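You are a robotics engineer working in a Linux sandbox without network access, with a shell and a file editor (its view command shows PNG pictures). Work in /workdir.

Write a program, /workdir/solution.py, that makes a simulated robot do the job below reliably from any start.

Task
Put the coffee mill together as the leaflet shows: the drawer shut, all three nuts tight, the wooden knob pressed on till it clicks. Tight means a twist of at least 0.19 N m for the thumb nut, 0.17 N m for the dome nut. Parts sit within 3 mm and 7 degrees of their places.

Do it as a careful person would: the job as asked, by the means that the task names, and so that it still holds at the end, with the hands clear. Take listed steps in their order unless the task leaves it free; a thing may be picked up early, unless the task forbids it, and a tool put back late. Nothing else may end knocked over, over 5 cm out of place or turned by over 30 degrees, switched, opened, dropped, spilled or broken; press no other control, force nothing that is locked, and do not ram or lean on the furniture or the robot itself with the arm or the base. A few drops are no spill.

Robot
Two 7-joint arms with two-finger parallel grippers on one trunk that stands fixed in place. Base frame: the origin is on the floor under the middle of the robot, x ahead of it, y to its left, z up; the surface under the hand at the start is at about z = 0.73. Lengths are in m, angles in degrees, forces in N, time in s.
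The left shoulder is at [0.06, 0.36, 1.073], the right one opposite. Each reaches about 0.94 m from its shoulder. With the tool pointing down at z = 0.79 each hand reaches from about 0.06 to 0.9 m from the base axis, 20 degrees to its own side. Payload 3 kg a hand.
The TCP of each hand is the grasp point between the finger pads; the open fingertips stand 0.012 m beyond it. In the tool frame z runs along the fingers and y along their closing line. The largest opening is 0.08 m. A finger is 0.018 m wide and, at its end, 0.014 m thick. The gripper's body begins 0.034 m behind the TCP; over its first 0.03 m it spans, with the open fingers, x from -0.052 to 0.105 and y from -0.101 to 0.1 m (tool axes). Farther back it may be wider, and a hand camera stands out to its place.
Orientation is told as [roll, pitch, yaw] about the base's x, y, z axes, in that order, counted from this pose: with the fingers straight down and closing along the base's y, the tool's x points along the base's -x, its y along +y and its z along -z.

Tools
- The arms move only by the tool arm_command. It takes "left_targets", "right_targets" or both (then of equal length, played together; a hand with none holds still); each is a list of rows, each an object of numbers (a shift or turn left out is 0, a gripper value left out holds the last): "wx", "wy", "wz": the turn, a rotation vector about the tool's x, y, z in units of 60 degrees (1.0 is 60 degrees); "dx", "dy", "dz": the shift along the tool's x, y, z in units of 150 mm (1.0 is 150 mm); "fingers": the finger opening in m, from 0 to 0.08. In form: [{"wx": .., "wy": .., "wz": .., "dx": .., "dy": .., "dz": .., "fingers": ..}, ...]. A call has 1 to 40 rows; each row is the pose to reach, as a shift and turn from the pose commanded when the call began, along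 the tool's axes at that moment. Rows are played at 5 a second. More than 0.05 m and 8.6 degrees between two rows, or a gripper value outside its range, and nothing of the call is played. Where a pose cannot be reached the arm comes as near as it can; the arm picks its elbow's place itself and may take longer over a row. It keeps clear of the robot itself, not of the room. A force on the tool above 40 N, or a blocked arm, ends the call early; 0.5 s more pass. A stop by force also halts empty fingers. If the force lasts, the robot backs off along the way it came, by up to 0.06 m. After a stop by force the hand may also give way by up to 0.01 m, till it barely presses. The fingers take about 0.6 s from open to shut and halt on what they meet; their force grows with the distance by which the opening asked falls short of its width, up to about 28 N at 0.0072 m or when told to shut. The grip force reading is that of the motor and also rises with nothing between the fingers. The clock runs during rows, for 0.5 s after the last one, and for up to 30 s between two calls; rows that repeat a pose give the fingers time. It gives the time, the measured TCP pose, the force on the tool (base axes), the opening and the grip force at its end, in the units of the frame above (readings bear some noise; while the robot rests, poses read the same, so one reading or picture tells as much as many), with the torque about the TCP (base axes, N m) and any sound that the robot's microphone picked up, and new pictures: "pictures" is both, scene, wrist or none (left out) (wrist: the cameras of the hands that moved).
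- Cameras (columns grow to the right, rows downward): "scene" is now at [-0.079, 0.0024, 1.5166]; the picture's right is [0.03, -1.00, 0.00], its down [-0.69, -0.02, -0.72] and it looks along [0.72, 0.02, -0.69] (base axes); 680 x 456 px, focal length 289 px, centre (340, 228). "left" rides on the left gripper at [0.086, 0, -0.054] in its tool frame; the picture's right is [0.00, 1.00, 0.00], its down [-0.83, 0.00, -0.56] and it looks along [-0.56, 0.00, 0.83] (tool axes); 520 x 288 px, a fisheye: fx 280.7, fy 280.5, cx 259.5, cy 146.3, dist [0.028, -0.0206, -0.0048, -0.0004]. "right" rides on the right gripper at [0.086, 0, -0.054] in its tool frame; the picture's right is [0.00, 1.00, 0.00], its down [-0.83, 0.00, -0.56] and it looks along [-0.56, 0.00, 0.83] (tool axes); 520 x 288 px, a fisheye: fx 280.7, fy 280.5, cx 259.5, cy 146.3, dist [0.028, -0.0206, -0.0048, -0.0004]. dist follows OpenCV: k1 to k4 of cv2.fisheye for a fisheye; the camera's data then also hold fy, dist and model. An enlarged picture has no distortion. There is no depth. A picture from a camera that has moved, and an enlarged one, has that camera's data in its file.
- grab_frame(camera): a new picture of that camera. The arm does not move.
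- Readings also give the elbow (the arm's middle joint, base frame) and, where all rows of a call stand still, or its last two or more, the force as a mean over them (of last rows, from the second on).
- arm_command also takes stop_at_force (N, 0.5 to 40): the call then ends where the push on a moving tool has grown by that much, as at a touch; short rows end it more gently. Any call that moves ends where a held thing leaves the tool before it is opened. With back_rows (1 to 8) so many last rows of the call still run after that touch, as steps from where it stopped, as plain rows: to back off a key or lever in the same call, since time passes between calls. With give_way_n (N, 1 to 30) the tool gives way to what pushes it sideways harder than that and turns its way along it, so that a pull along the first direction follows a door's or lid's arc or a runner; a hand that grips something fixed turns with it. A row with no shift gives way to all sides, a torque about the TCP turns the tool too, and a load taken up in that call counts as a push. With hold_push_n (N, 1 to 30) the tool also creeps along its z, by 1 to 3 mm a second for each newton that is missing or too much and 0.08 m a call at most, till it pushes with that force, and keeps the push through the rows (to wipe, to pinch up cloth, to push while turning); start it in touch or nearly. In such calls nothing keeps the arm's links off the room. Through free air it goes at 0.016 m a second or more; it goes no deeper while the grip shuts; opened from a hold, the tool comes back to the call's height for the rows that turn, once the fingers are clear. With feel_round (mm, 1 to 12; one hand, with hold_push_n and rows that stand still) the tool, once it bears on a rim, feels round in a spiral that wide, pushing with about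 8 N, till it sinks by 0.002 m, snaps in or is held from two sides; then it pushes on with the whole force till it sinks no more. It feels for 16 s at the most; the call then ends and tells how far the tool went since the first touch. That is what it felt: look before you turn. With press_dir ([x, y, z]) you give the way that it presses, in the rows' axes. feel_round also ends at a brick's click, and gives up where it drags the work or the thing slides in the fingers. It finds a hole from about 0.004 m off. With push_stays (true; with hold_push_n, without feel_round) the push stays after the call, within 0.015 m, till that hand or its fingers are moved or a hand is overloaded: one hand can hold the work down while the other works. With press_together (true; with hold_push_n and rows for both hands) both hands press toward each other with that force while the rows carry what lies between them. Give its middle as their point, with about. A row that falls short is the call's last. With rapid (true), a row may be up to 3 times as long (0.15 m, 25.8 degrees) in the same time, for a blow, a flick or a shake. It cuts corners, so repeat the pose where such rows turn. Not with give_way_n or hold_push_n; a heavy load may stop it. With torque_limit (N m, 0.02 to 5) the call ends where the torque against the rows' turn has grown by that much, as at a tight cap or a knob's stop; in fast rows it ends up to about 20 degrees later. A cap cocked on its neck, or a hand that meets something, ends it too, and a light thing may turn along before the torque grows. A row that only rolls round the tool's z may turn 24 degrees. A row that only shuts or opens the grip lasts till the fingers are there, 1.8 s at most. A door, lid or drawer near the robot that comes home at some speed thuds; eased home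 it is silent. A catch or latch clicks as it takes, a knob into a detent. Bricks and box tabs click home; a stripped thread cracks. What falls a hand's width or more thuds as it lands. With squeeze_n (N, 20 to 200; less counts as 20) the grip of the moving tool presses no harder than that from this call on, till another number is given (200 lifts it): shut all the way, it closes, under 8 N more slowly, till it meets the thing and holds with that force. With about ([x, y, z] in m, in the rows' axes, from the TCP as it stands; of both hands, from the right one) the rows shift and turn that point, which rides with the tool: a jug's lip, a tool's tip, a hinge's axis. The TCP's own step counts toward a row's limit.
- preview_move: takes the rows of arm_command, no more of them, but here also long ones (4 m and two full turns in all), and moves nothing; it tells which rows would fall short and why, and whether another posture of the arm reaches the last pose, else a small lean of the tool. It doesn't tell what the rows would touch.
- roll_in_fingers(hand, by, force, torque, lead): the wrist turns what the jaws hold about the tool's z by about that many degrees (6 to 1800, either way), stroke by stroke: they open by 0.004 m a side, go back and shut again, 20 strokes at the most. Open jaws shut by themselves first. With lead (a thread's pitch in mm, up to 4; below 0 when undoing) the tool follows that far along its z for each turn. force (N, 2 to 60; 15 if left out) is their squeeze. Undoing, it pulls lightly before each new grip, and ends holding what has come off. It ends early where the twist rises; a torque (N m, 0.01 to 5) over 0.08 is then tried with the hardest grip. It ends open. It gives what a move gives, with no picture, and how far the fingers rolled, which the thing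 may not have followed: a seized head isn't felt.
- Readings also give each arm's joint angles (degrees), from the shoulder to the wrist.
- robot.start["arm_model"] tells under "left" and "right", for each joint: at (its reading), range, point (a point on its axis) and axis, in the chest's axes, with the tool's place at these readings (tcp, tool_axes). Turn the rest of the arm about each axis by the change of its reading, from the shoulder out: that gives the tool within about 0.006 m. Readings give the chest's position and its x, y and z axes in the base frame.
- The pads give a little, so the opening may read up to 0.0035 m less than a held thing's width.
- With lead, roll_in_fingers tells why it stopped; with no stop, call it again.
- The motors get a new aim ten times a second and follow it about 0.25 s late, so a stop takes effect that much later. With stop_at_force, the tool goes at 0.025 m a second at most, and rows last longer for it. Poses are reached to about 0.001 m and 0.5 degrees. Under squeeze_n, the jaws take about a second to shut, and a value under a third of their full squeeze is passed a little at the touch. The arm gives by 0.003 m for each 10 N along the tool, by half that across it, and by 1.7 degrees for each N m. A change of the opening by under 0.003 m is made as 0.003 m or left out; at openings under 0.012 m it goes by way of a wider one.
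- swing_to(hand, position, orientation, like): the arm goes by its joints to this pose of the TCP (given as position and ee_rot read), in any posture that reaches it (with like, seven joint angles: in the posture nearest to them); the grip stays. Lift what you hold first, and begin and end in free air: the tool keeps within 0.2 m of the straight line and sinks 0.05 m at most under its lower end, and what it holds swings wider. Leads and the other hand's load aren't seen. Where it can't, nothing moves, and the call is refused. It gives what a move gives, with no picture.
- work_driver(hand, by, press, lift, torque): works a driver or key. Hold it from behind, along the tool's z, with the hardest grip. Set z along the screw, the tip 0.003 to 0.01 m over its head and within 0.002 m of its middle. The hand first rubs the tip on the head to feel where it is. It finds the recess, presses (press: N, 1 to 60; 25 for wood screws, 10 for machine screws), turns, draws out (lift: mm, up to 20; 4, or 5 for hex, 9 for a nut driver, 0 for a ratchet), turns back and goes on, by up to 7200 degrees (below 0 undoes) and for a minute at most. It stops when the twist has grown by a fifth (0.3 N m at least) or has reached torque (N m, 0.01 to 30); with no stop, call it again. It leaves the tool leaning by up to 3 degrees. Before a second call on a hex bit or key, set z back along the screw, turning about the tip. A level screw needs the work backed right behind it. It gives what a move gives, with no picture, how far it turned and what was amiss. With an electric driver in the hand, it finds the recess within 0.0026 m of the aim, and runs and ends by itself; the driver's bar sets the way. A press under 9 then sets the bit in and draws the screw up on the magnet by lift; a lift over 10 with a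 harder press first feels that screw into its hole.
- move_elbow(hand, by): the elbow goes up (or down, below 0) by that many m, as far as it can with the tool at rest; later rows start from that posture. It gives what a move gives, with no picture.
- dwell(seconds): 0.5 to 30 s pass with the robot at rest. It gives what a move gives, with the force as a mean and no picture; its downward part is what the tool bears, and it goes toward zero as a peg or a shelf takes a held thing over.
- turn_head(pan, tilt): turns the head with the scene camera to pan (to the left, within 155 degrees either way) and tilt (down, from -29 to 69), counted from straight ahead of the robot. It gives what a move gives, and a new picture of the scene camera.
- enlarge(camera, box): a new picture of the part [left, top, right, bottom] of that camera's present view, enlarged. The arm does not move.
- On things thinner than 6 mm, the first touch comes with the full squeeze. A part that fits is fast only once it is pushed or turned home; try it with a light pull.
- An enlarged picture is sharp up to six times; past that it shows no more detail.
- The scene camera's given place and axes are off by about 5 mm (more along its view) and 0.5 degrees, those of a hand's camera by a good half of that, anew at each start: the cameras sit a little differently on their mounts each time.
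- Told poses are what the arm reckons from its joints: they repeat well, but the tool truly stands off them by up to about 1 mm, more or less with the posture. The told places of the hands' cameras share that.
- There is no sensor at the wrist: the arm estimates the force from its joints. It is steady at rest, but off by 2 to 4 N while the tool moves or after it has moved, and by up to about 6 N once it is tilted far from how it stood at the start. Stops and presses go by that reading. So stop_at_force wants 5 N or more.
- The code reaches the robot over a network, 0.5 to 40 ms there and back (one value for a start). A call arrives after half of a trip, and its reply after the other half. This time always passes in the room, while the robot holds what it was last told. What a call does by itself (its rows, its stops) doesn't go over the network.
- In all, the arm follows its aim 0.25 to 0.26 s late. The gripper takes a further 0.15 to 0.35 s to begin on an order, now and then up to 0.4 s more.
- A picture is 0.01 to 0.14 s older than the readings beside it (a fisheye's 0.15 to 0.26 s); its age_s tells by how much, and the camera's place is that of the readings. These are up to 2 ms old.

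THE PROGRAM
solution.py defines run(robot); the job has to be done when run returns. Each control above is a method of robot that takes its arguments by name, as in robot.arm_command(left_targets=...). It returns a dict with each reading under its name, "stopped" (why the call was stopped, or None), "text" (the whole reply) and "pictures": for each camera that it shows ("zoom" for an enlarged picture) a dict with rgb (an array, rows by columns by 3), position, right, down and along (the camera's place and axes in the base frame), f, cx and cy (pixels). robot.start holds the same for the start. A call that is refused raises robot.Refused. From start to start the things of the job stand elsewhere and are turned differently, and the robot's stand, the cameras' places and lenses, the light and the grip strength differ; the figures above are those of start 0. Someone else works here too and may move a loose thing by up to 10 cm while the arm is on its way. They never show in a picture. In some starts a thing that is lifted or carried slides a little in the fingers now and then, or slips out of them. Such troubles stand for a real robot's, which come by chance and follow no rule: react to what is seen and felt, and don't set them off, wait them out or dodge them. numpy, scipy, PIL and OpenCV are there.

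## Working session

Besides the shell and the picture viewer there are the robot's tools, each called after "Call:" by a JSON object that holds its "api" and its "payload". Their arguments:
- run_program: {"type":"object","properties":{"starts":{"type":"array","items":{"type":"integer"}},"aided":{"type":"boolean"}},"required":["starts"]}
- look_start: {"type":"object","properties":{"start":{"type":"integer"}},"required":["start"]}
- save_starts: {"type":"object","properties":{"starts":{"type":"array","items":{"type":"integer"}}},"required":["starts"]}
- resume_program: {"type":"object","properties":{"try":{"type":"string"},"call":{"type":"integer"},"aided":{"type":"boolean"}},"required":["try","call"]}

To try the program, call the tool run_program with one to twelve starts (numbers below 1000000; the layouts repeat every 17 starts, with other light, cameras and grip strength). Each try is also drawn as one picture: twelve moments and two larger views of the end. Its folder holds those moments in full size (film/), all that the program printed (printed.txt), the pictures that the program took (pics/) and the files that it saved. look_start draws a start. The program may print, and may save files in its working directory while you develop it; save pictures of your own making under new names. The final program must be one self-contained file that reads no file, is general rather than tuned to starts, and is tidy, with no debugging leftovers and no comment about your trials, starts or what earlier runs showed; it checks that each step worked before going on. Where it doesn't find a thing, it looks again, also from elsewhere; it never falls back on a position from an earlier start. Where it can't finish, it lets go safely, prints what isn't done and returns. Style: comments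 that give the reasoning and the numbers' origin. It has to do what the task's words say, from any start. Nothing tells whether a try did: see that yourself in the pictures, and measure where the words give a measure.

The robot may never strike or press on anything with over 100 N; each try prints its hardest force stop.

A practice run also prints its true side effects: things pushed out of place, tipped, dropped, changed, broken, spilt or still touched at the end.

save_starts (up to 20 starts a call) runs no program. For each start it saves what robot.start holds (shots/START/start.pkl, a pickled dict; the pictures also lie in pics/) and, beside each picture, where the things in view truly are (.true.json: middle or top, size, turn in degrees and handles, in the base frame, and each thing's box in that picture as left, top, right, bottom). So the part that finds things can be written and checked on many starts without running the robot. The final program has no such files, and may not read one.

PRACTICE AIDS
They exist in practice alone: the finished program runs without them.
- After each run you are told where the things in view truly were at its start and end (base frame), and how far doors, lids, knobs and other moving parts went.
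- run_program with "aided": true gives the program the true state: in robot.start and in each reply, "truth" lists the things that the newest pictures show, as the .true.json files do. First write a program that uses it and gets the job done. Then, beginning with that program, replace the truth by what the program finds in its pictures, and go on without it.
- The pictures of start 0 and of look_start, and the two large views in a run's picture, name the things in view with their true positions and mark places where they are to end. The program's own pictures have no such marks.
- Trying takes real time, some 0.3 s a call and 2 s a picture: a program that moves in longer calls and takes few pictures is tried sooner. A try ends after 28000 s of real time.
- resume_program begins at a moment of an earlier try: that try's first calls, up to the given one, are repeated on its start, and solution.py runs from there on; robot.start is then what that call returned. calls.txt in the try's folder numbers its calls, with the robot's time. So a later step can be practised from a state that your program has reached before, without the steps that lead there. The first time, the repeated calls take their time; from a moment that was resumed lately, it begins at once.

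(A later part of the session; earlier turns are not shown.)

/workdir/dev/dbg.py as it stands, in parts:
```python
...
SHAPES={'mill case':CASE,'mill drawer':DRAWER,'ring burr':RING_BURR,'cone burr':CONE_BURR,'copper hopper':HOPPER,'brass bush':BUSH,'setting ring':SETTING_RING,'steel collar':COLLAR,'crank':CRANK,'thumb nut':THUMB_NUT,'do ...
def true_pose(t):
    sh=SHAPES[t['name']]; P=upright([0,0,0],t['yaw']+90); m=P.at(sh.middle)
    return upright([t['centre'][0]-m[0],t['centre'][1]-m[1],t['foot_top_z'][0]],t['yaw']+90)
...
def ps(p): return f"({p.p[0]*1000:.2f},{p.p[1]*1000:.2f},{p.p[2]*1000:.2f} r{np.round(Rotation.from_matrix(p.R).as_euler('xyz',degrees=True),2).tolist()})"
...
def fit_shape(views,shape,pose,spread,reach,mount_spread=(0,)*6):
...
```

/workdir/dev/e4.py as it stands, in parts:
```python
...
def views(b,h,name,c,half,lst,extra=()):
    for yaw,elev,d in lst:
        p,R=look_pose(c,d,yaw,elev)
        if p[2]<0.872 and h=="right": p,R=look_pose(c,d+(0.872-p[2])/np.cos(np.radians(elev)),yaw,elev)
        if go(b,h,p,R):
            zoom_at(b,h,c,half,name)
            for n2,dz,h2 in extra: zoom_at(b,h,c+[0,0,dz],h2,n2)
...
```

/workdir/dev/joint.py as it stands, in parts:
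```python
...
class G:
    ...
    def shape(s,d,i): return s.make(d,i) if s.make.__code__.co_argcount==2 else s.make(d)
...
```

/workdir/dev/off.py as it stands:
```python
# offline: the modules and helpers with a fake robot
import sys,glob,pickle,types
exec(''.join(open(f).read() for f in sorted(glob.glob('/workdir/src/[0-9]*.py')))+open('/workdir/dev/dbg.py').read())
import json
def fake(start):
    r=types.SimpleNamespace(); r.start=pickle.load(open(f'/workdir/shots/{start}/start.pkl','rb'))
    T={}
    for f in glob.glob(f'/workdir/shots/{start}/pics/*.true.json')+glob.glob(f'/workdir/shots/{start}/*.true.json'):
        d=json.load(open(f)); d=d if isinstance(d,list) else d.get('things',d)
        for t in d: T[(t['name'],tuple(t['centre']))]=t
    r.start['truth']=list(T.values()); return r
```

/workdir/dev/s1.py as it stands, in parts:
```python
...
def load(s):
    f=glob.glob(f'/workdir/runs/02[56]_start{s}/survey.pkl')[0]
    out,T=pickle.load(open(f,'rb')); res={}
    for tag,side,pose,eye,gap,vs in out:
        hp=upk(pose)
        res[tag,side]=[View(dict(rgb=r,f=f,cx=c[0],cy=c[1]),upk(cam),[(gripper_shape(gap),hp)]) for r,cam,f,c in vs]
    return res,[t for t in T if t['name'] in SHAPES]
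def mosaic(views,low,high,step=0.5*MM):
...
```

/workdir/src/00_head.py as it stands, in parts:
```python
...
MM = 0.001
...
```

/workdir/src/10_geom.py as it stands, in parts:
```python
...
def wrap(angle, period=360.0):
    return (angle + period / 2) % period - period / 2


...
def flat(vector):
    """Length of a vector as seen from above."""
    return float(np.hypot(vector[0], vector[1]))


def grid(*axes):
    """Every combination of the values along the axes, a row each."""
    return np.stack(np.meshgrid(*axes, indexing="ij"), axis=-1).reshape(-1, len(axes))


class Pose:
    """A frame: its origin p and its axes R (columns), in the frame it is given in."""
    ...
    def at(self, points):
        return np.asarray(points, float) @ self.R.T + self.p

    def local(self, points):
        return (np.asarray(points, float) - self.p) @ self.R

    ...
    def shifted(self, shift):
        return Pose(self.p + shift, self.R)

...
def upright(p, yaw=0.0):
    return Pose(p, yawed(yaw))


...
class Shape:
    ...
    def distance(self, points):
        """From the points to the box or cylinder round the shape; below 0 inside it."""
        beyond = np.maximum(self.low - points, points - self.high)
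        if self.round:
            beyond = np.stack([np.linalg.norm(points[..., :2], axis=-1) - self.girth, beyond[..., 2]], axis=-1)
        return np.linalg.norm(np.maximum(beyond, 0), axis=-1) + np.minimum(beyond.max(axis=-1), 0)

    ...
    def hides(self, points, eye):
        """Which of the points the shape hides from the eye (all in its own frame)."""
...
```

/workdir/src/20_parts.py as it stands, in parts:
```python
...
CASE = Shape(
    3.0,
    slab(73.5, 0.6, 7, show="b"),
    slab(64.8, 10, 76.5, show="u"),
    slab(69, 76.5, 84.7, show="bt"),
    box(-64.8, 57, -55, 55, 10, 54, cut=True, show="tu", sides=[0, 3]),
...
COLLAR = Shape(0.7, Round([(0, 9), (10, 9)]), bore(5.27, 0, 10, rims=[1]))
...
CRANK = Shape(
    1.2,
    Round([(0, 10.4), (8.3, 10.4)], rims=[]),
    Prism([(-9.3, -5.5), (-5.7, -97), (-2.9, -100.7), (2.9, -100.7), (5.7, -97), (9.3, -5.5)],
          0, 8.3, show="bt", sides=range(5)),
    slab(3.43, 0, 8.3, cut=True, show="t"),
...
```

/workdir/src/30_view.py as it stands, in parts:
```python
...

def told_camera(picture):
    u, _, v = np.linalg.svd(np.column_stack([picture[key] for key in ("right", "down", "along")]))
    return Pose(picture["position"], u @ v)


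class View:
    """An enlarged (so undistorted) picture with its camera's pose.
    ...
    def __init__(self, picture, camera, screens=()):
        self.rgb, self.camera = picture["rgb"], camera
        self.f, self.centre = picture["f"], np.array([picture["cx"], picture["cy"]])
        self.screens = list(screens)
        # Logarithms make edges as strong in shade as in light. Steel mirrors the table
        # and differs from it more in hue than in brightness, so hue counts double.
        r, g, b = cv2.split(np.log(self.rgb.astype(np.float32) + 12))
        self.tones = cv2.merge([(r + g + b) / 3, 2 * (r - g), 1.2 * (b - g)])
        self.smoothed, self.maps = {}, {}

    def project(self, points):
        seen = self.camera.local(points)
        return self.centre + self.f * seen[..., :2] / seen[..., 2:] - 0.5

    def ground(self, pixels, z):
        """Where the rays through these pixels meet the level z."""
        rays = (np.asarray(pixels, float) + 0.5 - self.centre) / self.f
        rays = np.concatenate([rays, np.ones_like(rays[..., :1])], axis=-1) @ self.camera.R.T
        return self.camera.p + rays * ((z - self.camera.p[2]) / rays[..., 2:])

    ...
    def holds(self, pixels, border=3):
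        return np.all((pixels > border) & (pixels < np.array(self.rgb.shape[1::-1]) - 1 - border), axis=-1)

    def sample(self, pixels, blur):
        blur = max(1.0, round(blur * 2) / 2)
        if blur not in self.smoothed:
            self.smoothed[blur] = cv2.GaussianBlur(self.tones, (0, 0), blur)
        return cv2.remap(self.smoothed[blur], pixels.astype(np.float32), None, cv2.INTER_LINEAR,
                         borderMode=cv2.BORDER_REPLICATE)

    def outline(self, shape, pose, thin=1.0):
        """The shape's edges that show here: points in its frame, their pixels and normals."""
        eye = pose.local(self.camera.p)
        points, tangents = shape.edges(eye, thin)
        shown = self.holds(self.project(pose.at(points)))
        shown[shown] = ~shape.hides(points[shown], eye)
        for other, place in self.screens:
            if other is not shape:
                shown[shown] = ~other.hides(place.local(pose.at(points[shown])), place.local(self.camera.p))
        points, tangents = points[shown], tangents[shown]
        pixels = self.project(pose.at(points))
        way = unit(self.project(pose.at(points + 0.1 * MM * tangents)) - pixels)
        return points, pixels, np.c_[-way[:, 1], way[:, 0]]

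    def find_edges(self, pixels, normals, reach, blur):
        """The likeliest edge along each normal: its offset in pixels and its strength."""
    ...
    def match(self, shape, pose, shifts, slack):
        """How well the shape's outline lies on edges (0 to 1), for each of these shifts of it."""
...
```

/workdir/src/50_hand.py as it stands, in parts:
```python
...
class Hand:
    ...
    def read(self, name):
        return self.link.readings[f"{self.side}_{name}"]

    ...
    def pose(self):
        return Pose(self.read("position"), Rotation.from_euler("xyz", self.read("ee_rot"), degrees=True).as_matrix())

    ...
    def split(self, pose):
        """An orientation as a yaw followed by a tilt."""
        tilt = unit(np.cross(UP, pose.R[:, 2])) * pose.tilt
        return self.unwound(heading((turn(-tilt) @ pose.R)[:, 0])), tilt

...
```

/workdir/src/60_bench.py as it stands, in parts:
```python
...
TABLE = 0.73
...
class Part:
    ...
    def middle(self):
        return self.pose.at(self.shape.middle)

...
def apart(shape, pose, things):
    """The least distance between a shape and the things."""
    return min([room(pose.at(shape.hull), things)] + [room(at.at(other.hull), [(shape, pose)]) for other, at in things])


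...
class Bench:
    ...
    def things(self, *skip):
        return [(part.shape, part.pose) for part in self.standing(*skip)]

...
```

View /workdir/pics/a.png

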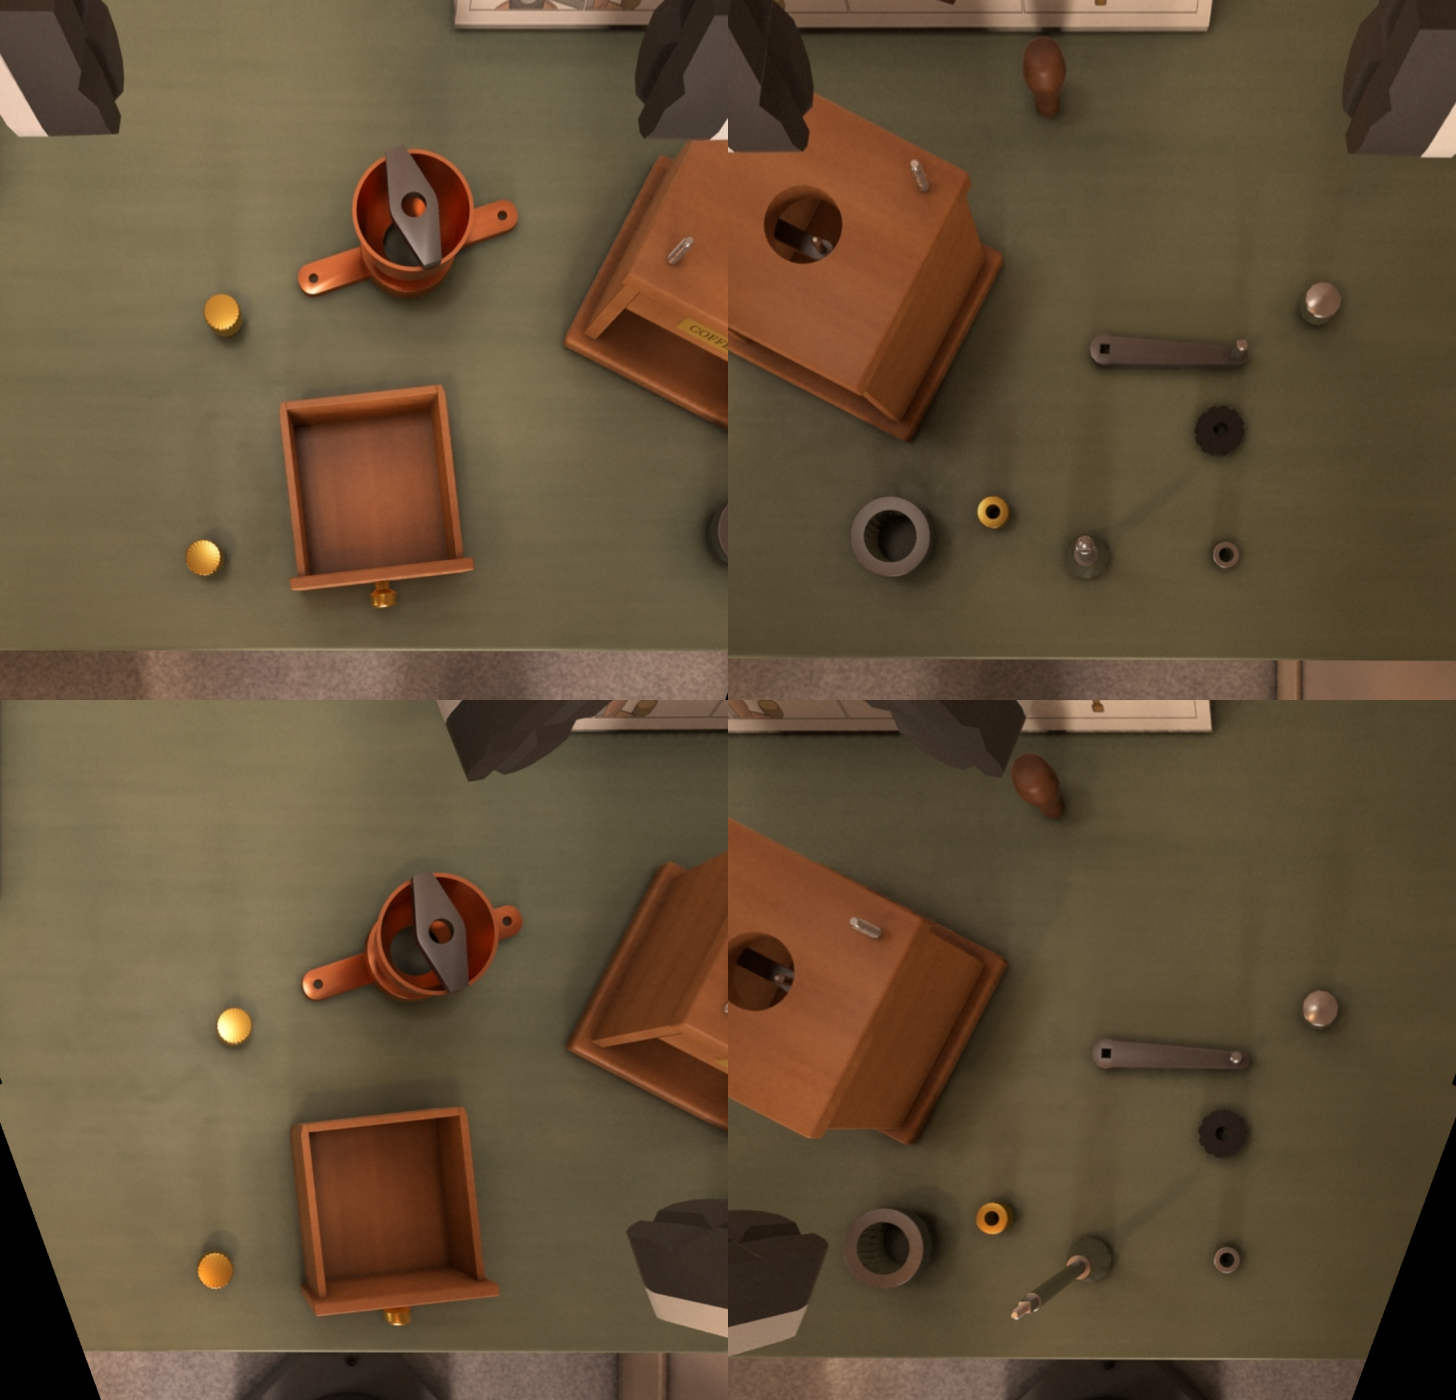

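```bash
cd /workdir; cat > dev/s2.py <<'E'
__name__='x'; exec(open('/workdir/dev/s1.py').read()); VERB[0]=0
def tint(view,shape,pose):
    corners=view.project(pose.at(shape.hull)); lo,hi=corners.min(0),corners.max(0)
    px=grid(*np.linspace(lo,hi,20).T); px=px[view.holds(px)]
    if not len(px): return np.zeros(3)
    on=shape.hides(pose.local(view.ground(px,TABLE-MM)),pose.local(view.camera.p))
    return np.median(view.sample(px[on][None],1)[0],axis=0)-np.median(view.tones[::8,::8].reshape(-1,3),axis=0)
S={}
for s in range(17):
    res,T=load(s)
    for (tag,side),vs in res.items():
        v=mosaic(vs,*(((.52,-.1),(1.0,.46)) if side=='left' else ((.52,-.46),(1.0,.1))))
        for t in T:
            sh=SHAPES[t['name']]; P=true_pose(t)
            if (t['centre'][1]>.06)!=(side=='left'): continue
            f=fit_shape([v],sh,P,(6,6,0,0,0,0 if sh.round else 3),6)
            f=fit_shape([v],sh,f.pose,(2,2,2,0,0,0 if sh.round else 1),1.5)
            S.setdefault((t['name'],tag),[]).append([f.support[0],flat(f.pose.p-P.p)*1000,(f.pose.p[2]-TABLE)*1000,*tint(v,sh,f.pose)])
np.set_printoptions(precision=2,suppress=True,linewidth=200)
for k in sorted(S):
    a=np.array(S[k]); print(f'{k[0]:14s}',k[1],len(a),' '.join(f'[{lo:.2f} {m:.2f} {hi:.2f}]' for lo,m,hi in zip(a.min(0),np.median(a,0),a.max(0))))
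E
time python3 dev/s2.py
```

```text
brass bush     A 17 [0.52 0.87 0.98] [0.76 2.53 6.04] [-0.34 -0.11 0.15] [-0.21 0.17 0.77] [-0.00 0.46 0.55] [-0.69 -0.61 -0.09]
brass bush     B 17 [0.49 0.78 0.96] [0.74 2.34 4.57] [-0.35 -0.26 0.58] [0.03 0.43 0.68] [0.07 0.28 0.60] [-0.72 -0.50 -0.24]
cone burr      A 17 [0.48 0.78 0.85] [0.52 1.97 7.02] [-0.16 0.01 0.18] [-0.35 -0.24 -0.12] [-0.02 0.00 0.04] [-0.00 0.03 0.08]
cone burr      B 17 [0.71 0.80 0.88] [0.25 2.11 5.60] [-0.24 -0.08 0.10] [-0.41 -0.30 -0.24] [-0.02 -0.01 0.02] [-0.03 -0.00 0.02]
copper hopper  A 17 [0.61 0.87 0.95] [0.33 3.50 7.49] [-0.68 0.19 0.91] [-0.63 -0.47 -0.31] [0.96 1.02 1.07] [-0.32 -0.31 -0.28]
copper hopper  B 17 [0.56 0.79 0.92] [0.81 3.11 7.11] [-0.76 0.18 0.95] [-0.59 -0.39 -0.17] [0.91 0.99 1.09] [-0.30 -0.27 -0.24]
crank          A 17 [0.42 0.74 0.89] [0.57 2.92 5.94] [-0.63 -0.16 0.25] [-0.41 -0.16 0.01] [0.10 0.14 0.22] [0.13 0.17 0.20]
crank          B 17 [0.62 0.80 0.92] [0.79 2.81 5.88] [-0.36 -0.12 0.31] [-0.08 0.09 0.18] [0.03 0.08 0.14] [0.19 0.20 0.24]
dome nut       A 17 [0.42 0.79 0.88] [0.09 2.96 7.08] [-0.33 -0.24 0.04] [-0.13 -0.00 0.14] [0.14 0.19 0.27] [0.04 0.09 0.12]
dome nut       B 17 [0.53 0.74 0.86] [0.21 3.00 6.13] [-0.43 -0.32 -0.22] [-0.17 -0.03 0.28] [0.17 0.23 0.32] [0.04 0.10 0.12]
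mill case      A 17 [0.63 0.78 0.87] [0.57 2.68 6.12] [-1.13 -0.55 1.86] [-0.20 0.14 0.30] [0.67 0.69 0.76] [-0.19 -0.16 -0.11]
mill case      B 17 [0.68 0.80 0.95] [0.23 2.40 6.15] [-1.93 -0.48 1.43] [-0.05 0.10 0.24] [0.69 0.73 0.79] [-0.21 -0.18 -0.13]
mill drawer    A 17 [0.46 0.78 0.95] [0.54 1.92 5.57] [-1.14 0.33 2.20] [-0.31 -0.14 -0.02] [0.68 0.75 0.83] [-0.18 -0.12 -0.08]
mill drawer    B 17 [0.55 0.81 0.95] [0.79 2.70 4.45] [-2.36 0.03 1.64] [-0.70 -0.53 -0.34] [0.90 0.95 1.00] [-0.38 -0.31 -0.28]
ring burr      A 17 [0.61 0.89 1.00] [0.90 2.19 5.74] [-1.26 -0.84 0.58] [-0.04 0.15 0.31] [0.05 0.08 0.12] [0.17 0.22 0.25]
ring burr      B 17 [0.86 0.93 0.99] [0.66 2.10 5.59] [-0.92 -0.33 0.58] [-0.36 0.05 0.30] [0.11 0.22 0.30] [-0.03 0.03 0.13]
setting ring   A 17 [0.59 0.75 0.84] [0.34 3.00 6.67] [-0.48 -0.23 0.10] [-0.94 -0.73 -0.26] [0.07 0.16 0.24] [0.14 0.18 0.23]
setting ring   B 17 [0.64 0.76 0.90] [0.31 2.27 6.07] [-0.35 -0.21 0.26] [-0.69 -0.47 0.00] [0.03 0.12 0.35] [0.03 0.20 0.23]
steel collar   A 17 [0.51 0.78 0.92] [0.25 1.82 6.78] [-0.08 0.03 0.17] [-0.45 -0.13 0.06] [0.11 0.20 0.27] [0.00 0.07 0.17]
steel collar   B 17 [0.50 0.81 0.95] [0.50 2.48 7.52] [-0.34 -0.08 0.20] [-0.55 0.01 0.40] [0.05 0.18 0.35] [-0.04 0.12 0.18]
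thumb nut      A 34 [0.41 0.90 1.00] [0.45 3.05 6.35] [-0.38 0.01 0.26] [-0.32 0.20 0.62] [-0.02 0.36 0.51] [-0.69 -0.55 0.12]
thumb nut      B 34 [0.66 0.91 1.00] [0.22 2.68 6.58] [-0.41 -0.12 0.36] [-0.41 0.28 0.87] [-0.24 0.46 0.73] [-0.78 -0.62 0.22]
wooden knob    A 17 [0.83 0.94 1.00] [0.28 3.26 6.10] [-0.77 -0.26 0.43] [-0.60 -0.41 -0.24] [0.58 0.65 0.73] [-0.15 -0.10 -0.07]
wooden knob    B 17 [0.82 0.94 0.98] [0.45 3.26 5.68] [-0.75 -0.39 0.54] [-0.69 -0.35 -0.23] [0.58 0.65 0.69] [-0.14 -0.10 -0.07]
real	1m12.947s
user	1m30.287s
sys	0m1.005s
```

```bash
cd /workdir; cat > src/45_find.py <<'E'


# ------------------------------------------------------------- finding things

TABLE = 0.73
# Hues (red and blue against green, as in View.tones) counted from the table's. Steel mirrors the table.
GREY, WOOD, BRASS = HUES = np.array([(0.1, 0.08), (0.75, -0.2), (0.3, -0.5)])


def overhead(views, low, high, step=0.5 * MM):
    """Joins views from one place into a single one straight down on the table, from corner low to high."""
    eye = views[0].camera.p
    camera, f = Pose(eye, [[0, -1, 0], [-1, 0, 0], [0, 0, -1]]), (eye[2] - TABLE) / step
    size, centre = np.round((high - low)[::-1] / step).astype(int).tolist(), (high - eye[:2])[::-1] / step

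    def lens(f, centre):
        return np.array([[f, 0, centre[0] - 0.5], [0, f, centre[1] - 0.5], [0, 0, 1]])

    total = weight = 0
    for view in views:
        warp = lens(f, centre) @ camera.R.T @ view.camera.R @ np.linalg.inv(lens(view.f, view.centre))
        inward = [np.minimum(np.arange(n), np.arange(n)[::-1]) for n in view.rgb.shape[:2]]
        share = cv2.warpPerspective(np.minimum.outer(*inward).astype(np.float32) ** 2, warp, size)[..., None]
        total, weight = total + share * cv2.warpPerspective(view.rgb, warp, size), weight + share
    seen = weight[..., 0] > 1
    rgb = total / np.maximum(weight, 1)
    rgb[~seen] = np.median(rgb[seen], axis=0)
    return View({"rgb": rgb.astype(np.uint8), "f": f, "cx": centre[0], "cy": centre[1]}, camera, views[0].screens)


def hue_share(view, shape, pose, hue):
    """The share of the picture within a shape's outline that has this hue."""
    corners = view.project(pose.at(shape.hull))
    pixels = grid(*np.linspace(corners.min(axis=0), corners.max(axis=0), 16).T)
    pixels = pixels[shape.hides(pose.local(view.ground(pixels, TABLE - MM)), pose.local(view.camera.p))]
    tones = view.sample(pixels[None], 1)[0]
    nearest = HUES[np.linalg.norm(tones[:, None, 1:] - view.table[1:] - HUES, axis=2).argmin(axis=1)]
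    glare = tones[:, 0] > np.log(215)  # has no hue
    return float(np.mean((nearest == hue).all(axis=1) | glare))


def seek(view, shape, hue, low, high, count=5):
    """The likeliest poses of a shape that stands on the table, as (merit from 0 to 1, pose)."""
    slack = 1.2 * MM if shape.round else shape.radius / 20
    yaws = [0] if shape.round else np.arange(0, 360, 5)
    cell, peaks = 0.12, []  # the outline stays about the same within a cell
    steps = np.arange(0, cell, 1.4 * slack)
    for corner in grid(*(np.arange(a, b, cell) for a, b in zip(low, high))):
        places = grid(corner[0] + steps, corner[1] + steps, [TABLE + shape.middle[2]])
        places = places[(places[:, :2] < high).all(axis=1) & (shape.round | view.stands_out(places))]
        for yaw in yaws if len(places) else ():
            pose = upright(places.mean(axis=0), yaw) @ Pose(-shape.middle)
            shifts = places - places.mean(axis=0)
            scores = view.match(shape, pose, shifts, slack)
            for _ in range(3 if shape.round else 1):
                best = shifts[scores.argmax()]
                peaks.append((scores.max(), pose.shifted(best)))
                scores = scores * (np.linalg.norm(shifts - best, axis=1) > shape.girth)
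    peaks = sorted(peaks, key=lambda row: -row[0])[:5 * count]
    peaks = sorted(peaks, key=lambda row: -row[0] * (0.5 + hue_share(view, shape, row[1], hue)))
    found = []
    for _, pose in peaks[:count]:
        spin = 0 if shape.round else 3
        # The camera's height is known to 4 mm only, which shows as a height of the thing.
        fit = fit_shape([view], shape, pose, (3, 3, 2, 0, 0, spin), 1.5 * slack / MM)
        fit = fit_shape([view], shape, fit.pose, (2, 2, 3, 0, 0, spin), 1)
        merit = fit.support[0] * min(1, 0.4 + hue_share(view, shape, fit.pose, hue))
        found.append((merit, upright([*view.ground(view.project(fit.pose.p), TABLE)[:2], TABLE], fit.pose.yaw)))
    return sorted(found, key=lambda row: -row[0])
E
sed -i '/^TABLE = 0.73$/d' src/60_bench.py
python3 - <<'E'
s=open('/workdir/src/30_view.py').read()
s=s.replace("""        self.smoothed, self.maps = {}, {}
""","""        self.table = np.median(self.tones[::8, ::8].reshape(-1, 3), axis=0)  # which fills most of a wide view
        self.smoothed, self.maps = {}, {}
""")
s=s.replace("""    def outline(self""","""    def stands_out(self, points):
        \"\"\"Whether the picture differs in hue from the table at these points.\"\"\"
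        tones = self.sample(self.project(points)[None], 4)[0]
        return np.linalg.norm(tones[:, 1:] - self.table[1:], axis=1) > 0.07

    def outline(self""")
open('/workdir/src/30_view.py','w').write(s)
E
cat > dev/s3.py <<'E'
__name__='x'; exec(open('/workdir/dev/s1.py').read()); VERB[0]=0
HUE={n:GREY for n in SHAPES}; HUE.update({n:WOOD for n in ('mill case','mill drawer','copper hopper','wooden knob')}); HUE.update({n:BRASS for n in ('brass bush','thumb nut')})
S={}; TM={}
for s in map(int,sys.argv[1:]):
    res,T=load(s)
    for (tag,side),vs in res.items():
        lo,hi=np.array(((.53,-.03),(.97,.43)) if side=='left' else ((.53,-.43),(.97,.03)))
        v=overhead(vs,lo-(.02,.12),hi+(.05,.12))
        for n,sh in SHAPES.items():
            t0=time.process_time(); F=seek(v,sh,HUE[n],lo,hi); TM.setdefault(n,[]).append(time.process_time()-t0)
            tr=[true_pose(t) for t in T if t['name']==n]
            ok=lambda p,P:flat(p.p-P.p)<.012 and (sh.round or abs(wrap(p.yaw-P.yaw,180 if 'hopper' in n else 360))<6)
            for P in tr:
                m=P.at(sh.middle)[:2]
                if (m>lo).all() and (m<hi).all(): S.setdefault((n,'true'),[]).append((round(max([0]+[a for a,p in F if ok(p,P)]),2),s,tag,side[0]))
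            for a,p in F:
                if not any(ok(p,P) for P in tr):
                    on=[t['name'] for t in T if apart(sh,p,[(SHAPES[t['name']],true_pose(t))])<0]
                    S.setdefault((n,'false'),[]).append((round(a,2),s,tag,side[0],*[o.split()[-1] if o.split()[-1] not in('burr','nut') else o.split()[0] for o in on]))
pickle.dump((S,TM),open(f'/tmp/s3_{sys.argv[1]}.pkl','wb'))
E
cat > dev/s4.py <<'E'
import pickle,glob,numpy as np
S={};TM={}
for f in glob.glob('/tmp/s3_*.pkl'):
    a,b=pickle.load(open(f,'rb'))
    for k in a: S.setdefault(k,[]).extend(a[k])
    for k in b: TM.setdefault(k,[]).extend(b[k])
f=lambda L:' '.join(':'.join(map(str,x)) for x in L)
for n in TM:
    t=sorted(S.get((n,'true'),[])); print(n,f'{np.mean(TM[n]):.1f}s','median',t[len(t)//2][0] if t else None,'\n   T',f(t[:6]),'\n   F',f(sorted(S.get((n,'false'),[]))[::-1][:6]))
E
rm -f /tmp/s3_*; export OMP_NUM_THREADS=1 OPENBLAS_NUM_THREADS=1; time (python3 dev/s3.py 0 1 & python3 dev/s3.py 2 3; wait); python3 dev/s4.py
```

```text
Still running in the background as job /tmp/bash_jobs.1000/fbd59f348e14 (pid 3737).
```

```bash
cd /workdir; kill -- -$(cat /tmp/bash_jobs.1000/fbd59f348e14/pid); cat > dev/s5.py <<'E'
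__name__='x'; exec(open('/workdir/dev/s1.py').read()); VERB[0]=0
import cProfile,pstats
res,T=load(0); lo,hi=np.array(((.53,-.43),(.97,.03)))
v=overhead(res['A','right'],lo-(.02,.12),hi+(.05,.12))
for sh,hue in ((COLLAR,GREY),(CRANK,GREY),(CASE,WOOD)):
    p=cProfile.Profile(); p.enable(); F=seek(v,sh,hue,lo,hi); p.disable(); print([(round(a,2),ps(b)) for a,b in F[:3]])
    pstats.Stats(p).sort_stats('cumtime').print_stats(10)
E
OMP_NUM_THREADS=1 timeout 500 python3 dev/s5.py | grep -v '^$' | cut -c1-150
```

```text
[(0.88, '(602.89,-293.19,730.00 r[0.0, 0.0, 0.0])'), (0.73, '(604.53,-195.49,730.00 r[0.0, 0.0, 0.0])'), (0.57, '(626.52,-56.13,730.00 r[0.0, 0.0, 0.0
         119250 function calls (119242 primitive calls) in 1.923 seconds
   Ordered by: cumulative time
   List reduced from 190 to 10 due to restriction <10>
   ncalls  tottime  percall  cumtime  percall filename:lineno(function)
        1    0.007    0.007    1.923    1.923 <string>:521(seek)
       16    0.290    0.018    1.527    0.095 <string>:410(match)
     2329    0.569    0.000    0.569    0.000 {method 'reduce' of 'numpy.ufunc' objects}
       16    0.054    0.003    0.392    0.025 <string>:395(edge_maps)
      280    0.229    0.001    0.373    0.001 <string>:337(project)
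       87    0.103    0.001    0.369    0.004 <string>:351(holds)
       10    0.000    0.000    0.253    0.025 <string>:1148(fit_shape)
[(0.77, '(746.14,-208.65,730.00 r[0.0, 0.0, -2.68])'), (0.74, '(746.86,-208.85,730.00 r[0.0, 0.0, -3.16])'), (0.61, '(745.25,-302.15,730.00 r[0.0, 0.0
         3577545 function calls in 11.655 seconds
   Ordered by: cumulative time
   List reduced from 193 to 10 due to restriction <10>
   ncalls  tottime  percall  cumtime  percall filename:lineno(function)
        1    0.051    0.051   11.655   11.655 <string>:521(seek)
     1152    1.063    0.001   10.420    0.009 <string>:410(match)
     1217    0.084    0.000    7.576    0.006 <string>:366(outline)
     1217    0.042    0.000    3.705    0.003 <string>:212(edges)
     2464    0.405    0.000    3.627    0.001 <string>:222(hides)
     1856    0.147    0.000    2.796    0.002 <string>:216(inside)
     2434    0.559    0.000    2.543    0.001 <string>:118(edges)
    69354    1.964    0.000    1.964    0.000 {method 'reduce' of 'numpy.ufunc' objects}
     5539    0.803    0.000    1.924    0.000 <string>:160(inside)
[(0.79, '(781.49,-38.75,730.00 r[0.0, 0.0, -27.31])'), (0.78, '(781.49,-38.75,730.00 r[0.0, 0.0, -27.3])'), (0.78, '(781.49,-38.75,730.00 r[0.0, 0.0, 
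         4648568 function calls in 15.257 seconds
   Ordered by: cumulative time
   List reduced from 193 to 10 due to restriction <10>
   ncalls  tottime  percall  cumtime  percall filename:lineno(function)
        1    0.043    0.043   15.257   15.257 <string>:521(seek)
     1080    0.583    0.001   12.895    0.012 <string>:410(match)
     1155    0.095    0.000   12.137    0.011 <string>:366(outline)
     2340    0.567    0.000    7.269    0.003 <string>:222(hides)
     2052    0.311    0.000    6.135    0.003 <string>:216(inside)
     1155    0.054    0.000    4.622    0.004 <string>:212(edges)
     9075    1.774    0.000    4.229    0.000 <string>:160(inside)
     3465    0.622    0.000    3.010    0.001 <string>:118(edges)
    87114    2.824    0.000    2.824    0.000 {method 'reduce' of 'numpy.ufunc' objects}
       10    0.000    0.000    2.018    0.202 <string>:1148(fit_shape)
```

```bash
cd /workdir; python3 - <<'E'
s=open('/workdir/src/30_view.py').read()
a=s.index("    def stands_out"); b=s.index("    def outline(self")
s=s[:a]+'''    def material(self, pixels):
        """For each pixel the row of HUES that it is nearest to."""
        tones = self.sample(pixels[None], 2)[0]
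        return np.linalg.norm(tones[:, None, 1:] - self.table[1:] - HUES, axis=2).argmin(axis=1)

'''+s[b:]
s=s.replace('''def told_camera''','''# Hues (red and blue against green, as in View.tones), counted from the table's.
HUES = np.array([(0, 0), (0.13, 0.15), (0.75, -0.2), (0.3, -0.5)])
PLAIN, STEEL, WOOD, BRASS = range(4)  # copper counts as wood


def told_camera''')
open('/workdir/src/30_view.py','w').write(s)
s=open('/workdir/src/45_find.py').read()
s=s[:s.index("# Hues")]+"\n\n"+s[s.index("def overhead"):s.index("def hue_share")]+'''def hue_share(view, shape, pose, material):
    """The share of the picture within a shape's outline that looks like this material."""
    corners = view.project(pose.at(shape.hull))
    pixels = grid(*np.linspace(corners.min(axis=0), corners.max(axis=0), 16).T)
    pixels = pixels[shape.hides(pose.local(view.ground(pixels, TABLE - MM)), pose.local(view.camera.p))]
    seen = view.material(pixels)
    glare = view.sample(pixels[None], 2)[0, :, 0] > np.log(215)  # has no hue
    return float(np.mean((seen == material) | glare | ((seen == PLAIN) & (material == STEEL))))  # steel mirrors


def vacant(view, points, things):
    """Which of the points are neither in nor behind one of the things."""
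    free = np.ones(len(points), bool)
    for shape, pose in things:
        free &= shape.distance(pose.local(points)) > 0
        free[free] = ~shape.hides(pose.local(points[free]), pose.local(view.camera.p))
    return free


def peaks(view, shape, material, low, high, things, slack):
    """Poses on the table at which a shape's outline lies on edges, as (score, pose)."""
    places = grid(*(np.arange(a, b, 1.4 * slack) for a, b in zip(low, high)), [TABLE + shape.middle[2]])
    if not shape.round:  # trying every yaw takes long, so it is done only where the hue is right
        probes = 0.15 * shape.radius * np.array([(1, 0, 0), (0, 1, 0), (-1, 0, 0), (0, -1, 0), (0, 0, 0)])
        places = places[np.any([view.material(view.project(places + p)) == material for p in probes], axis=0)]
    places, found = places[vacant(view, places, things)], []
    while len(places):  # a shape shows about the same edges over 0.15 m
        near = (abs(places - places[0]) < [0.15, 0.1, 1]).all(axis=1)
        middle = places[near].mean(axis=0)
        shifts, places = places[near] - middle, places[~near]
        for yaw in [0] if shape.round else np.arange(0, 360, 5):
            pose = upright(middle, yaw) @ Pose(-shape.middle)
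            scores = view.match(shape, pose, shifts, slack)
            for _ in range(3 if shape.round else 1):
                best = shifts[scores.argmax()]
                found.append((scores.max(), pose.shifted(best)))
                scores = scores * (np.linalg.norm(shifts - best, axis=1) > shape.girth)
    return sorted(found, key=lambda row: -row[0])


def seek(view, shape, material, low, high, things):
    """The likeliest poses of a shape that stands among the things, as (merit from 0 to 1, pose)."""
    slack = 1.2 * MM if shape.round else shape.radius / 20
    starts = peaks(view, shape, material, low, high, things, slack)[:20]
    starts.sort(key=lambda row: -row[0] * (0.5 + hue_share(view, shape, row[1], material)))
    own, found = view.screens, []
    view.screens = own + things
    for _, pose in starts[:4]:
        spin = 0 if shape.round else 3
        # The camera's height is known to 4 mm only, which shows as a height of the thing.
        fit = fit_shape([view], shape, pose, (3, 3, 2, 0, 0, spin), 1.5 * slack / MM)
        fit = fit_shape([view], shape, fit.pose, (2, 2, 3, 0, 0, spin), 1)
        merit = fit.support[0] * min(1, 0.4 + hue_share(view, shape, fit.pose, material))
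        found.append((merit, upright(view.ground(view.project(fit.pose.p), TABLE), fit.pose.yaw)))
    view.screens = own
    return sorted(found, key=lambda row: -row[0])
'''
open('/workdir/src/45_find.py','w').write(s)
s=open('/workdir/dev/s3.py').read()
s=s.replace("GREY","STEEL").replace("F=seek(v,sh,HUE[n],lo,hi)","F=seek(v,sh,HUE[n],lo,hi,[(SHAPES[t['name']],true_pose(t)) for t in T if SHAPES[t['name']].radius>max(sh.radius,.03) and (t['centre'][1]>.06)==(side=='left') or (t['name']=='mill case' and sh is not CASE)])")
open('/workdir/dev/s3.py','w').write(s)
E
rm -f /tmp/s3_*; export OMP_NUM_THREADS=1 OPENBLAS_NUM_THREADS=1; time (timeout 500 python3 dev/s3.py 0 1 & timeout 500 python3 dev/s3.py 2 3; wait); python3 dev/s4.py
```

```text
Traceback (most recent call last):
  File "/workdir/dev/s3.py", line 10, in <module>
    t0=time.process_time(); F=seek(v,sh,HUE[n],lo,hi,[(SHAPES[t['name']],true_pose(t)) for t in T if SHAPES[t['name']].radius>max(sh.radius,.03) and (t['centre'][1]>.06)==(side=='left') or (t['name']=='mill case' and sh is not CASE)]); TM.setdefault(n,[]).append(time.process_time()-t0)
                              ~~~~^^^^^^^^^^^^^^^^^^^^^^^^^^^^^^^^^^^^^^^^^^^^^^^^^^^^^^^^^^^^^^^^^^^^^^^^^^^^^^^^^^^^^^^^^^^^^^^^^^^^^^^^^^^^^^^^^^^^^^^^^^^^^^^^^^^^^^^^^^^^^^^^^^^^^^^^^^^^^^^^^^^^^^^^^^^^^^^^^^^^^^^^^^^^^^^^^^^^^^^^
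  File "<string>", line 556, in seek
  File "<string>", line 537, in peaks
  File "<string>", line 368, in material
  File "<string>", line 363, in sample
cv2.error: OpenCV(4.12.0) /io/opencv/modules/imgproc/src/imgwarp.cpp:1713: error: (-215:Assertion failed) dst.cols < SHRT_MAX && dst.rows < SHRT_MAX && src.cols < SHRT_MAX && src.rows < SHRT_MAX in function 'remap'

Traceback (most recent call last):
  File "/workdir/dev/s3.py", line 10, in <module>
    t0=time.process_time(); F=seek(v,sh,HUE[n],lo,hi,[(SHAPES[t['name']],true_pose(t)) for t in T if SHAPES[t['name']].radius>max(sh.radius,.03) and (t['centre'][1]>.06)==(side=='left') or (t['name']=='mill case' and sh is not CASE)]); TM.setdefault(n,[]).append(time.process_time()-t0)
                              ~~~~^^^^^^^^^^^^^^^^^^^^^^^^^^^^^^^^^^^^^^^^^^^^^^^^^^^^^^^^^^^^^^^^^^^^^^^^^^^^^^^^^^^^^^^^^^^^^^^^^^^^^^^^^^^^^^^^^^^^^^^^^^^^^^^^^^^^^^^^^^^^^^^^^^^^^^^^^^^^^^^^^^^^^^^^^^^^^^^^^^^^^^^^^^^^^^^^^^^^^^^^
  File "<string>", line 556, in seek
  File "<string>", line 537, in peaks
  File "<string>", line 368, in material
  File "<string>", line 363, in sample
cv2.error: OpenCV(4.12.0) /io/opencv/modules/imgproc/src/imgwarp.cpp:1713: error: (-215:Assertion failed) dst.cols < SHRT_MAX && dst.rows < SHRT_MAX && src.cols < SHRT_MAX && src.rows < SHRT_MAX in function 'remap'


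real	0m39.385s
user	1m13.193s
sys	0m2.735s
```

```bash
cd /workdir; python3 - <<'E'
s=open('/workdir/src/30_view.py').read()
a=s.index("    def material"); b=s.index("    def outline(self")
s=s[:a]+'''    def material(self, pixels):
        """For each pixel the row of HUES that it is nearest to; glare has no hue."""
        if self.materials is None:
            tones = cv2.GaussianBlur(self.tones, (0, 0), 2)
            table = np.median(tones[::8, ::8, 1:], axis=(0, 1))  # it fills most of a wide view
            self.materials = np.argmin([np.linalg.norm(tones[..., 1:] - table - hue, axis=2) for hue in HUES], axis=0)
            self.materials[tones[..., 0] > np.log(215)] = GLARE
        columns, rows = np.clip(pixels.round().astype(int), 0, np.array(self.rgb.shape[1::-1]) - 1).T
        return self.materials[rows, columns]

'''+s[b:]
s=s.replace("        self.table = np.median(self.tones[::8, ::8].reshape(-1, 3), axis=0)  # which fills most of a wide view\n","")
s=s.replace("self.smoothed, self.maps = {}, {}","self.smoothed, self.maps, self.materials = {}, {}, None")
s=s.replace("PLAIN, STEEL, WOOD, BRASS = range(4)","PLAIN, STEEL, WOOD, BRASS, GLARE = range(5)")
open('/workdir/src/30_view.py','w').write(s)
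s=open('/workdir/src/45_find.py').read()
a=s.index("    seen = view.material(pixels)"); b=s.index("\n\ndef vacant")
s=s[:a]+'''    alike = [material, GLARE] + [PLAIN] * (material == STEEL)  # steel mirrors the table
    return float(np.isin(view.material(pixels), alike).mean())
'''+s[b:]
open('/workdir/src/45_find.py','w').write(s)
E
rm -f /tmp/s3_*; export OMP_NUM_THREADS=1 OPENBLAS_NUM_THREADS=1; time (timeout 500 python3 dev/s3.py 0 1 & timeout 500 python3 dev/s3.py 2 3; wait) 2>&1 | tail -5 | cut -c1-200; python3 dev/s4.py
```

```text
mill case 7.0s median 0.82 
   T 0:3:A:l 0.71:2:B:l 0.73:2:A:r 0.78:1:A:r 0.78:2:B:r 0.79:0:A:r 
   F 0.93:3:B:l:case 0.93:1:B:r:case 0.92:1:B:r:case 0.89:2:A:l:case 0.88:3:B:r:case 0.88:3:B:r:case
mill drawer 5.0s median 0.92 
   T 0.86:1:B:l 0.88:1:A:l 0.89:0:A:l 0.9:0:B:l 0.92:2:B:l 0.93:3:B:l 
   F 0.67:0:B:l:drawer 0.65:2:B:l:drawer 0.62:0:A:l:drawer 0.61:3:B:l:drawer 0.59:2:A:l:drawer 0.56:1:B:l:drawer
ring burr 1.7s median 0.94 
   T 0.86:1:A:r 0.89:0:A:r 0.9:1:B:r 0.94:0:B:r 0.94:2:A:r 0.95:3:B:r 
   F 0.57:1:A:l 0.52:0:A:l 0.43:0:A:r 0.42:0:B:r 0.41:3:B:r:dome 0.4:3:B:l
cone burr 1.4s median 0.82 
   T 0.61:1:A:r 0.63:0:A:r 0.71:1:B:r 0.78:2:A:r 0.82:2:B:r 0.83:0:B:r 
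   F 0.94:1:A:r 0.88:1:A:r 0.84:1:A:l 0.82:1:A:l 0.76:3:A:r 0.7:0:A:r
copper hopper 7.9s median 0.91 
   T 0.85:2:B:l 0.86:3:B:l 0.89:0:A:l 0.89:1:B:l 0.91:0:B:l 0.92:3:A:l 
   F 0.43:2:A:r:case 0.43:2:A:r:case 0.42:1:A:r:case 0.42:1:A:r:case 0.42:1:A:r:case 0.42:1:A:r:case
brass bush 1.1s median 0.85 
   T 0.72:3:B:r 0.78:1:A:r 0.81:0:A:r 0.84:3:A:r 0.85:1:B:r 0.87:0:B:r 
   F 0.61:3:B:l:thumb 0.58:0:A:l:thumb 0.56:2:B:l:thumb 0.56:0:B:l:thumb 0.55:2:A:l:thumb 0.53:3:B:l:thumb
setting ring 1.0s median 0.78 
   T 0.61:1:A:r 0.72:0:A:r 0.77:0:B:r 0.77:1:B:r 0.78:2:A:r 0.78:2:B:r 
   F 0.7:1:A:l 0.67:1:A:r:ring 0.62:0:A:r:ring 0.6:3:B:r:ring 0.6:3:B:r:dome 0.58:3:A:r:ring
steel collar 1.1s median 0.91 
   T 0.79:1:A:r 0.8:1:B:r 0.88:0:A:r 0.88:0:B:r 0.91:2:A:r 0.92:2:B:r 
   F 0.73:3:A:r 0.68:0:A:l 0.67:0:A:l 0.66:1:B:r:ring 0.64:2:A:r:ring 0.63:2:B:r:ring
crank 5.1s median 0.81 
   T 0.62:1:B:r 0.64:1:A:r 0.76:0:A:r 0.8:0:B:r 0.81:2:B:r 0.86:2:A:r 
   F 0.83:1:A:l 0.8:1:A:l 0.7:1:A:l 0.6:2:A:r:crank 0.6:0:A:r:crank 0.59:3:B:r:crank
thumb nut 0.9s median 0.89 
   T 0.77:0:B:l 0.79:2:B:l 0.81:0:A:l 0.87:0:A:l 0.87:3:A:l 0.88:0:B:l 
   F 0.52:3:A:r:bush 0.5:1:B:l:thumb 0.48:2:A:r:bush 0.47:1:B:r:bush 0.45:0:B:r:bush 0.44:2:A:r:bush
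dome nut 1.0s median 0.82 
   T 0.68:0:B:r 0.7:1:A:r 0.81:2:B:r 0.82:1:B:r 0.82:3:A:r 0.83:3:B:r 
   F 0.89:2:B:l:thumb 0.87:1:A:l:thumb 0.68:0:B:r:ring 0.64:2:A:l 0.64:1:A:l:thumb 0.61:3:A:r:ring
wooden knob 3.1s median 0 
   T 0:0:B:r 0:1:A:r 0:1:B:r 0:2:A:r 0:2:B:r 0:3:A:r 
   F 0.98:1:A:r:knob 0.98:1:A:r:knob 0.98:1:A:r:knob 0.98:1:A:r:knob 0.98:0:B:r:knob 0.97:0:B:r:knob
real	5m7.925s
user	9m36.255s
sys	0m9.435s
```

```bash
cd /workdir; cat > dev/s5.py <<'E'
__name__='x'; exec(open('/workdir/dev/s1.py').read()); VERB[0]=0
for s in range(17):
    res,T=load(s); row=[]
    for side in ('left','right'):
        lo,hi=np.array(((.53,-.03),(.97,.43)) if side=='left' else ((.53,-.43),(.97,.03)))
        v=overhead(res['A',side],lo-(.02,.12),hi+(.05,.12))
        px=grid(np.linspace(100,1200,30),np.linspace(200,900,30))
        o,st=v.find_edges(px,np.tile([1.,0],(len(px),1)),2.5,1); o,st2=v.find_edges(px,np.tile([0,1.],(len(px),1)),2.5,1)
        row.append(f'{side} {np.median(st):.3f} {np.median(st2):.3f} br {np.median(v.rgb):.0f}')
        if s==1 and side=='right': cv2.imwrite('pics/a.png',v.rgb[...,::-1])
    print(s,*row)
print({n:(sh.round,np.round(sh.low*1000,1).tolist(),np.round(sh.high*1000,1).tolist()) for n,sh in SHAPES.items() if n in('wooden knob','cone burr','dome nut')})
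E
OMP_NUM_THREADS=1 timeout 500 python3 dev/s5.py | cut -c1-300
```

```text
0 left 0.013 0.013 br 94 right 0.018 0.017 br 73
1 left 0.007 0.008 br 124 right 0.020 0.020 br 97
2 left 0.014 0.014 br 106 right 0.021 0.021 br 84
3 left 0.009 0.010 br 94 right 0.018 0.019 br 77
4 left 0.013 0.013 br 107 right 0.009 0.009 br 80
5 left 0.007 0.008 br 129 right 0.016 0.016 br 97
6 left 0.006 0.008 br 127 right 0.011 0.012 br 82
7 left 0.010 0.010 br 117 right 0.010 0.011 br 85
8 left 0.014 0.014 br 116 right 0.017 0.017 br 69
9 left 0.014 0.014 br 127 right 0.021 0.021 br 96
10 left 0.007 0.008 br 121 right 0.008 0.009 br 105
11 left 0.010 0.010 br 113 right 0.016 0.016 br 94
12 left 0.009 0.009 br 84 right 0.024 0.024 br 84
13 left 0.011 0.011 br 118 right 0.010 0.011 br 93
14 left 0.020 0.019 br 109 right 0.022 0.022 br 85
15 left 0.009 0.010 br 86 right 0.029 0.028 br 65
16 left 0.019 0.019 br 93 right 0.009 0.010 br 78
{'cone burr': (np.True_, [-15.2, -15.2, 0.0], [15.2, 15.2, 114.0]), 'dome nut': (np.True_, [-12.3, -12.3, 0.0], [12.3, 12.3, 23.0]), 'wooden knob': (np.False_, [-8.8, -14.2, 0.3], [8.8, 14.2, 40.0])}
```

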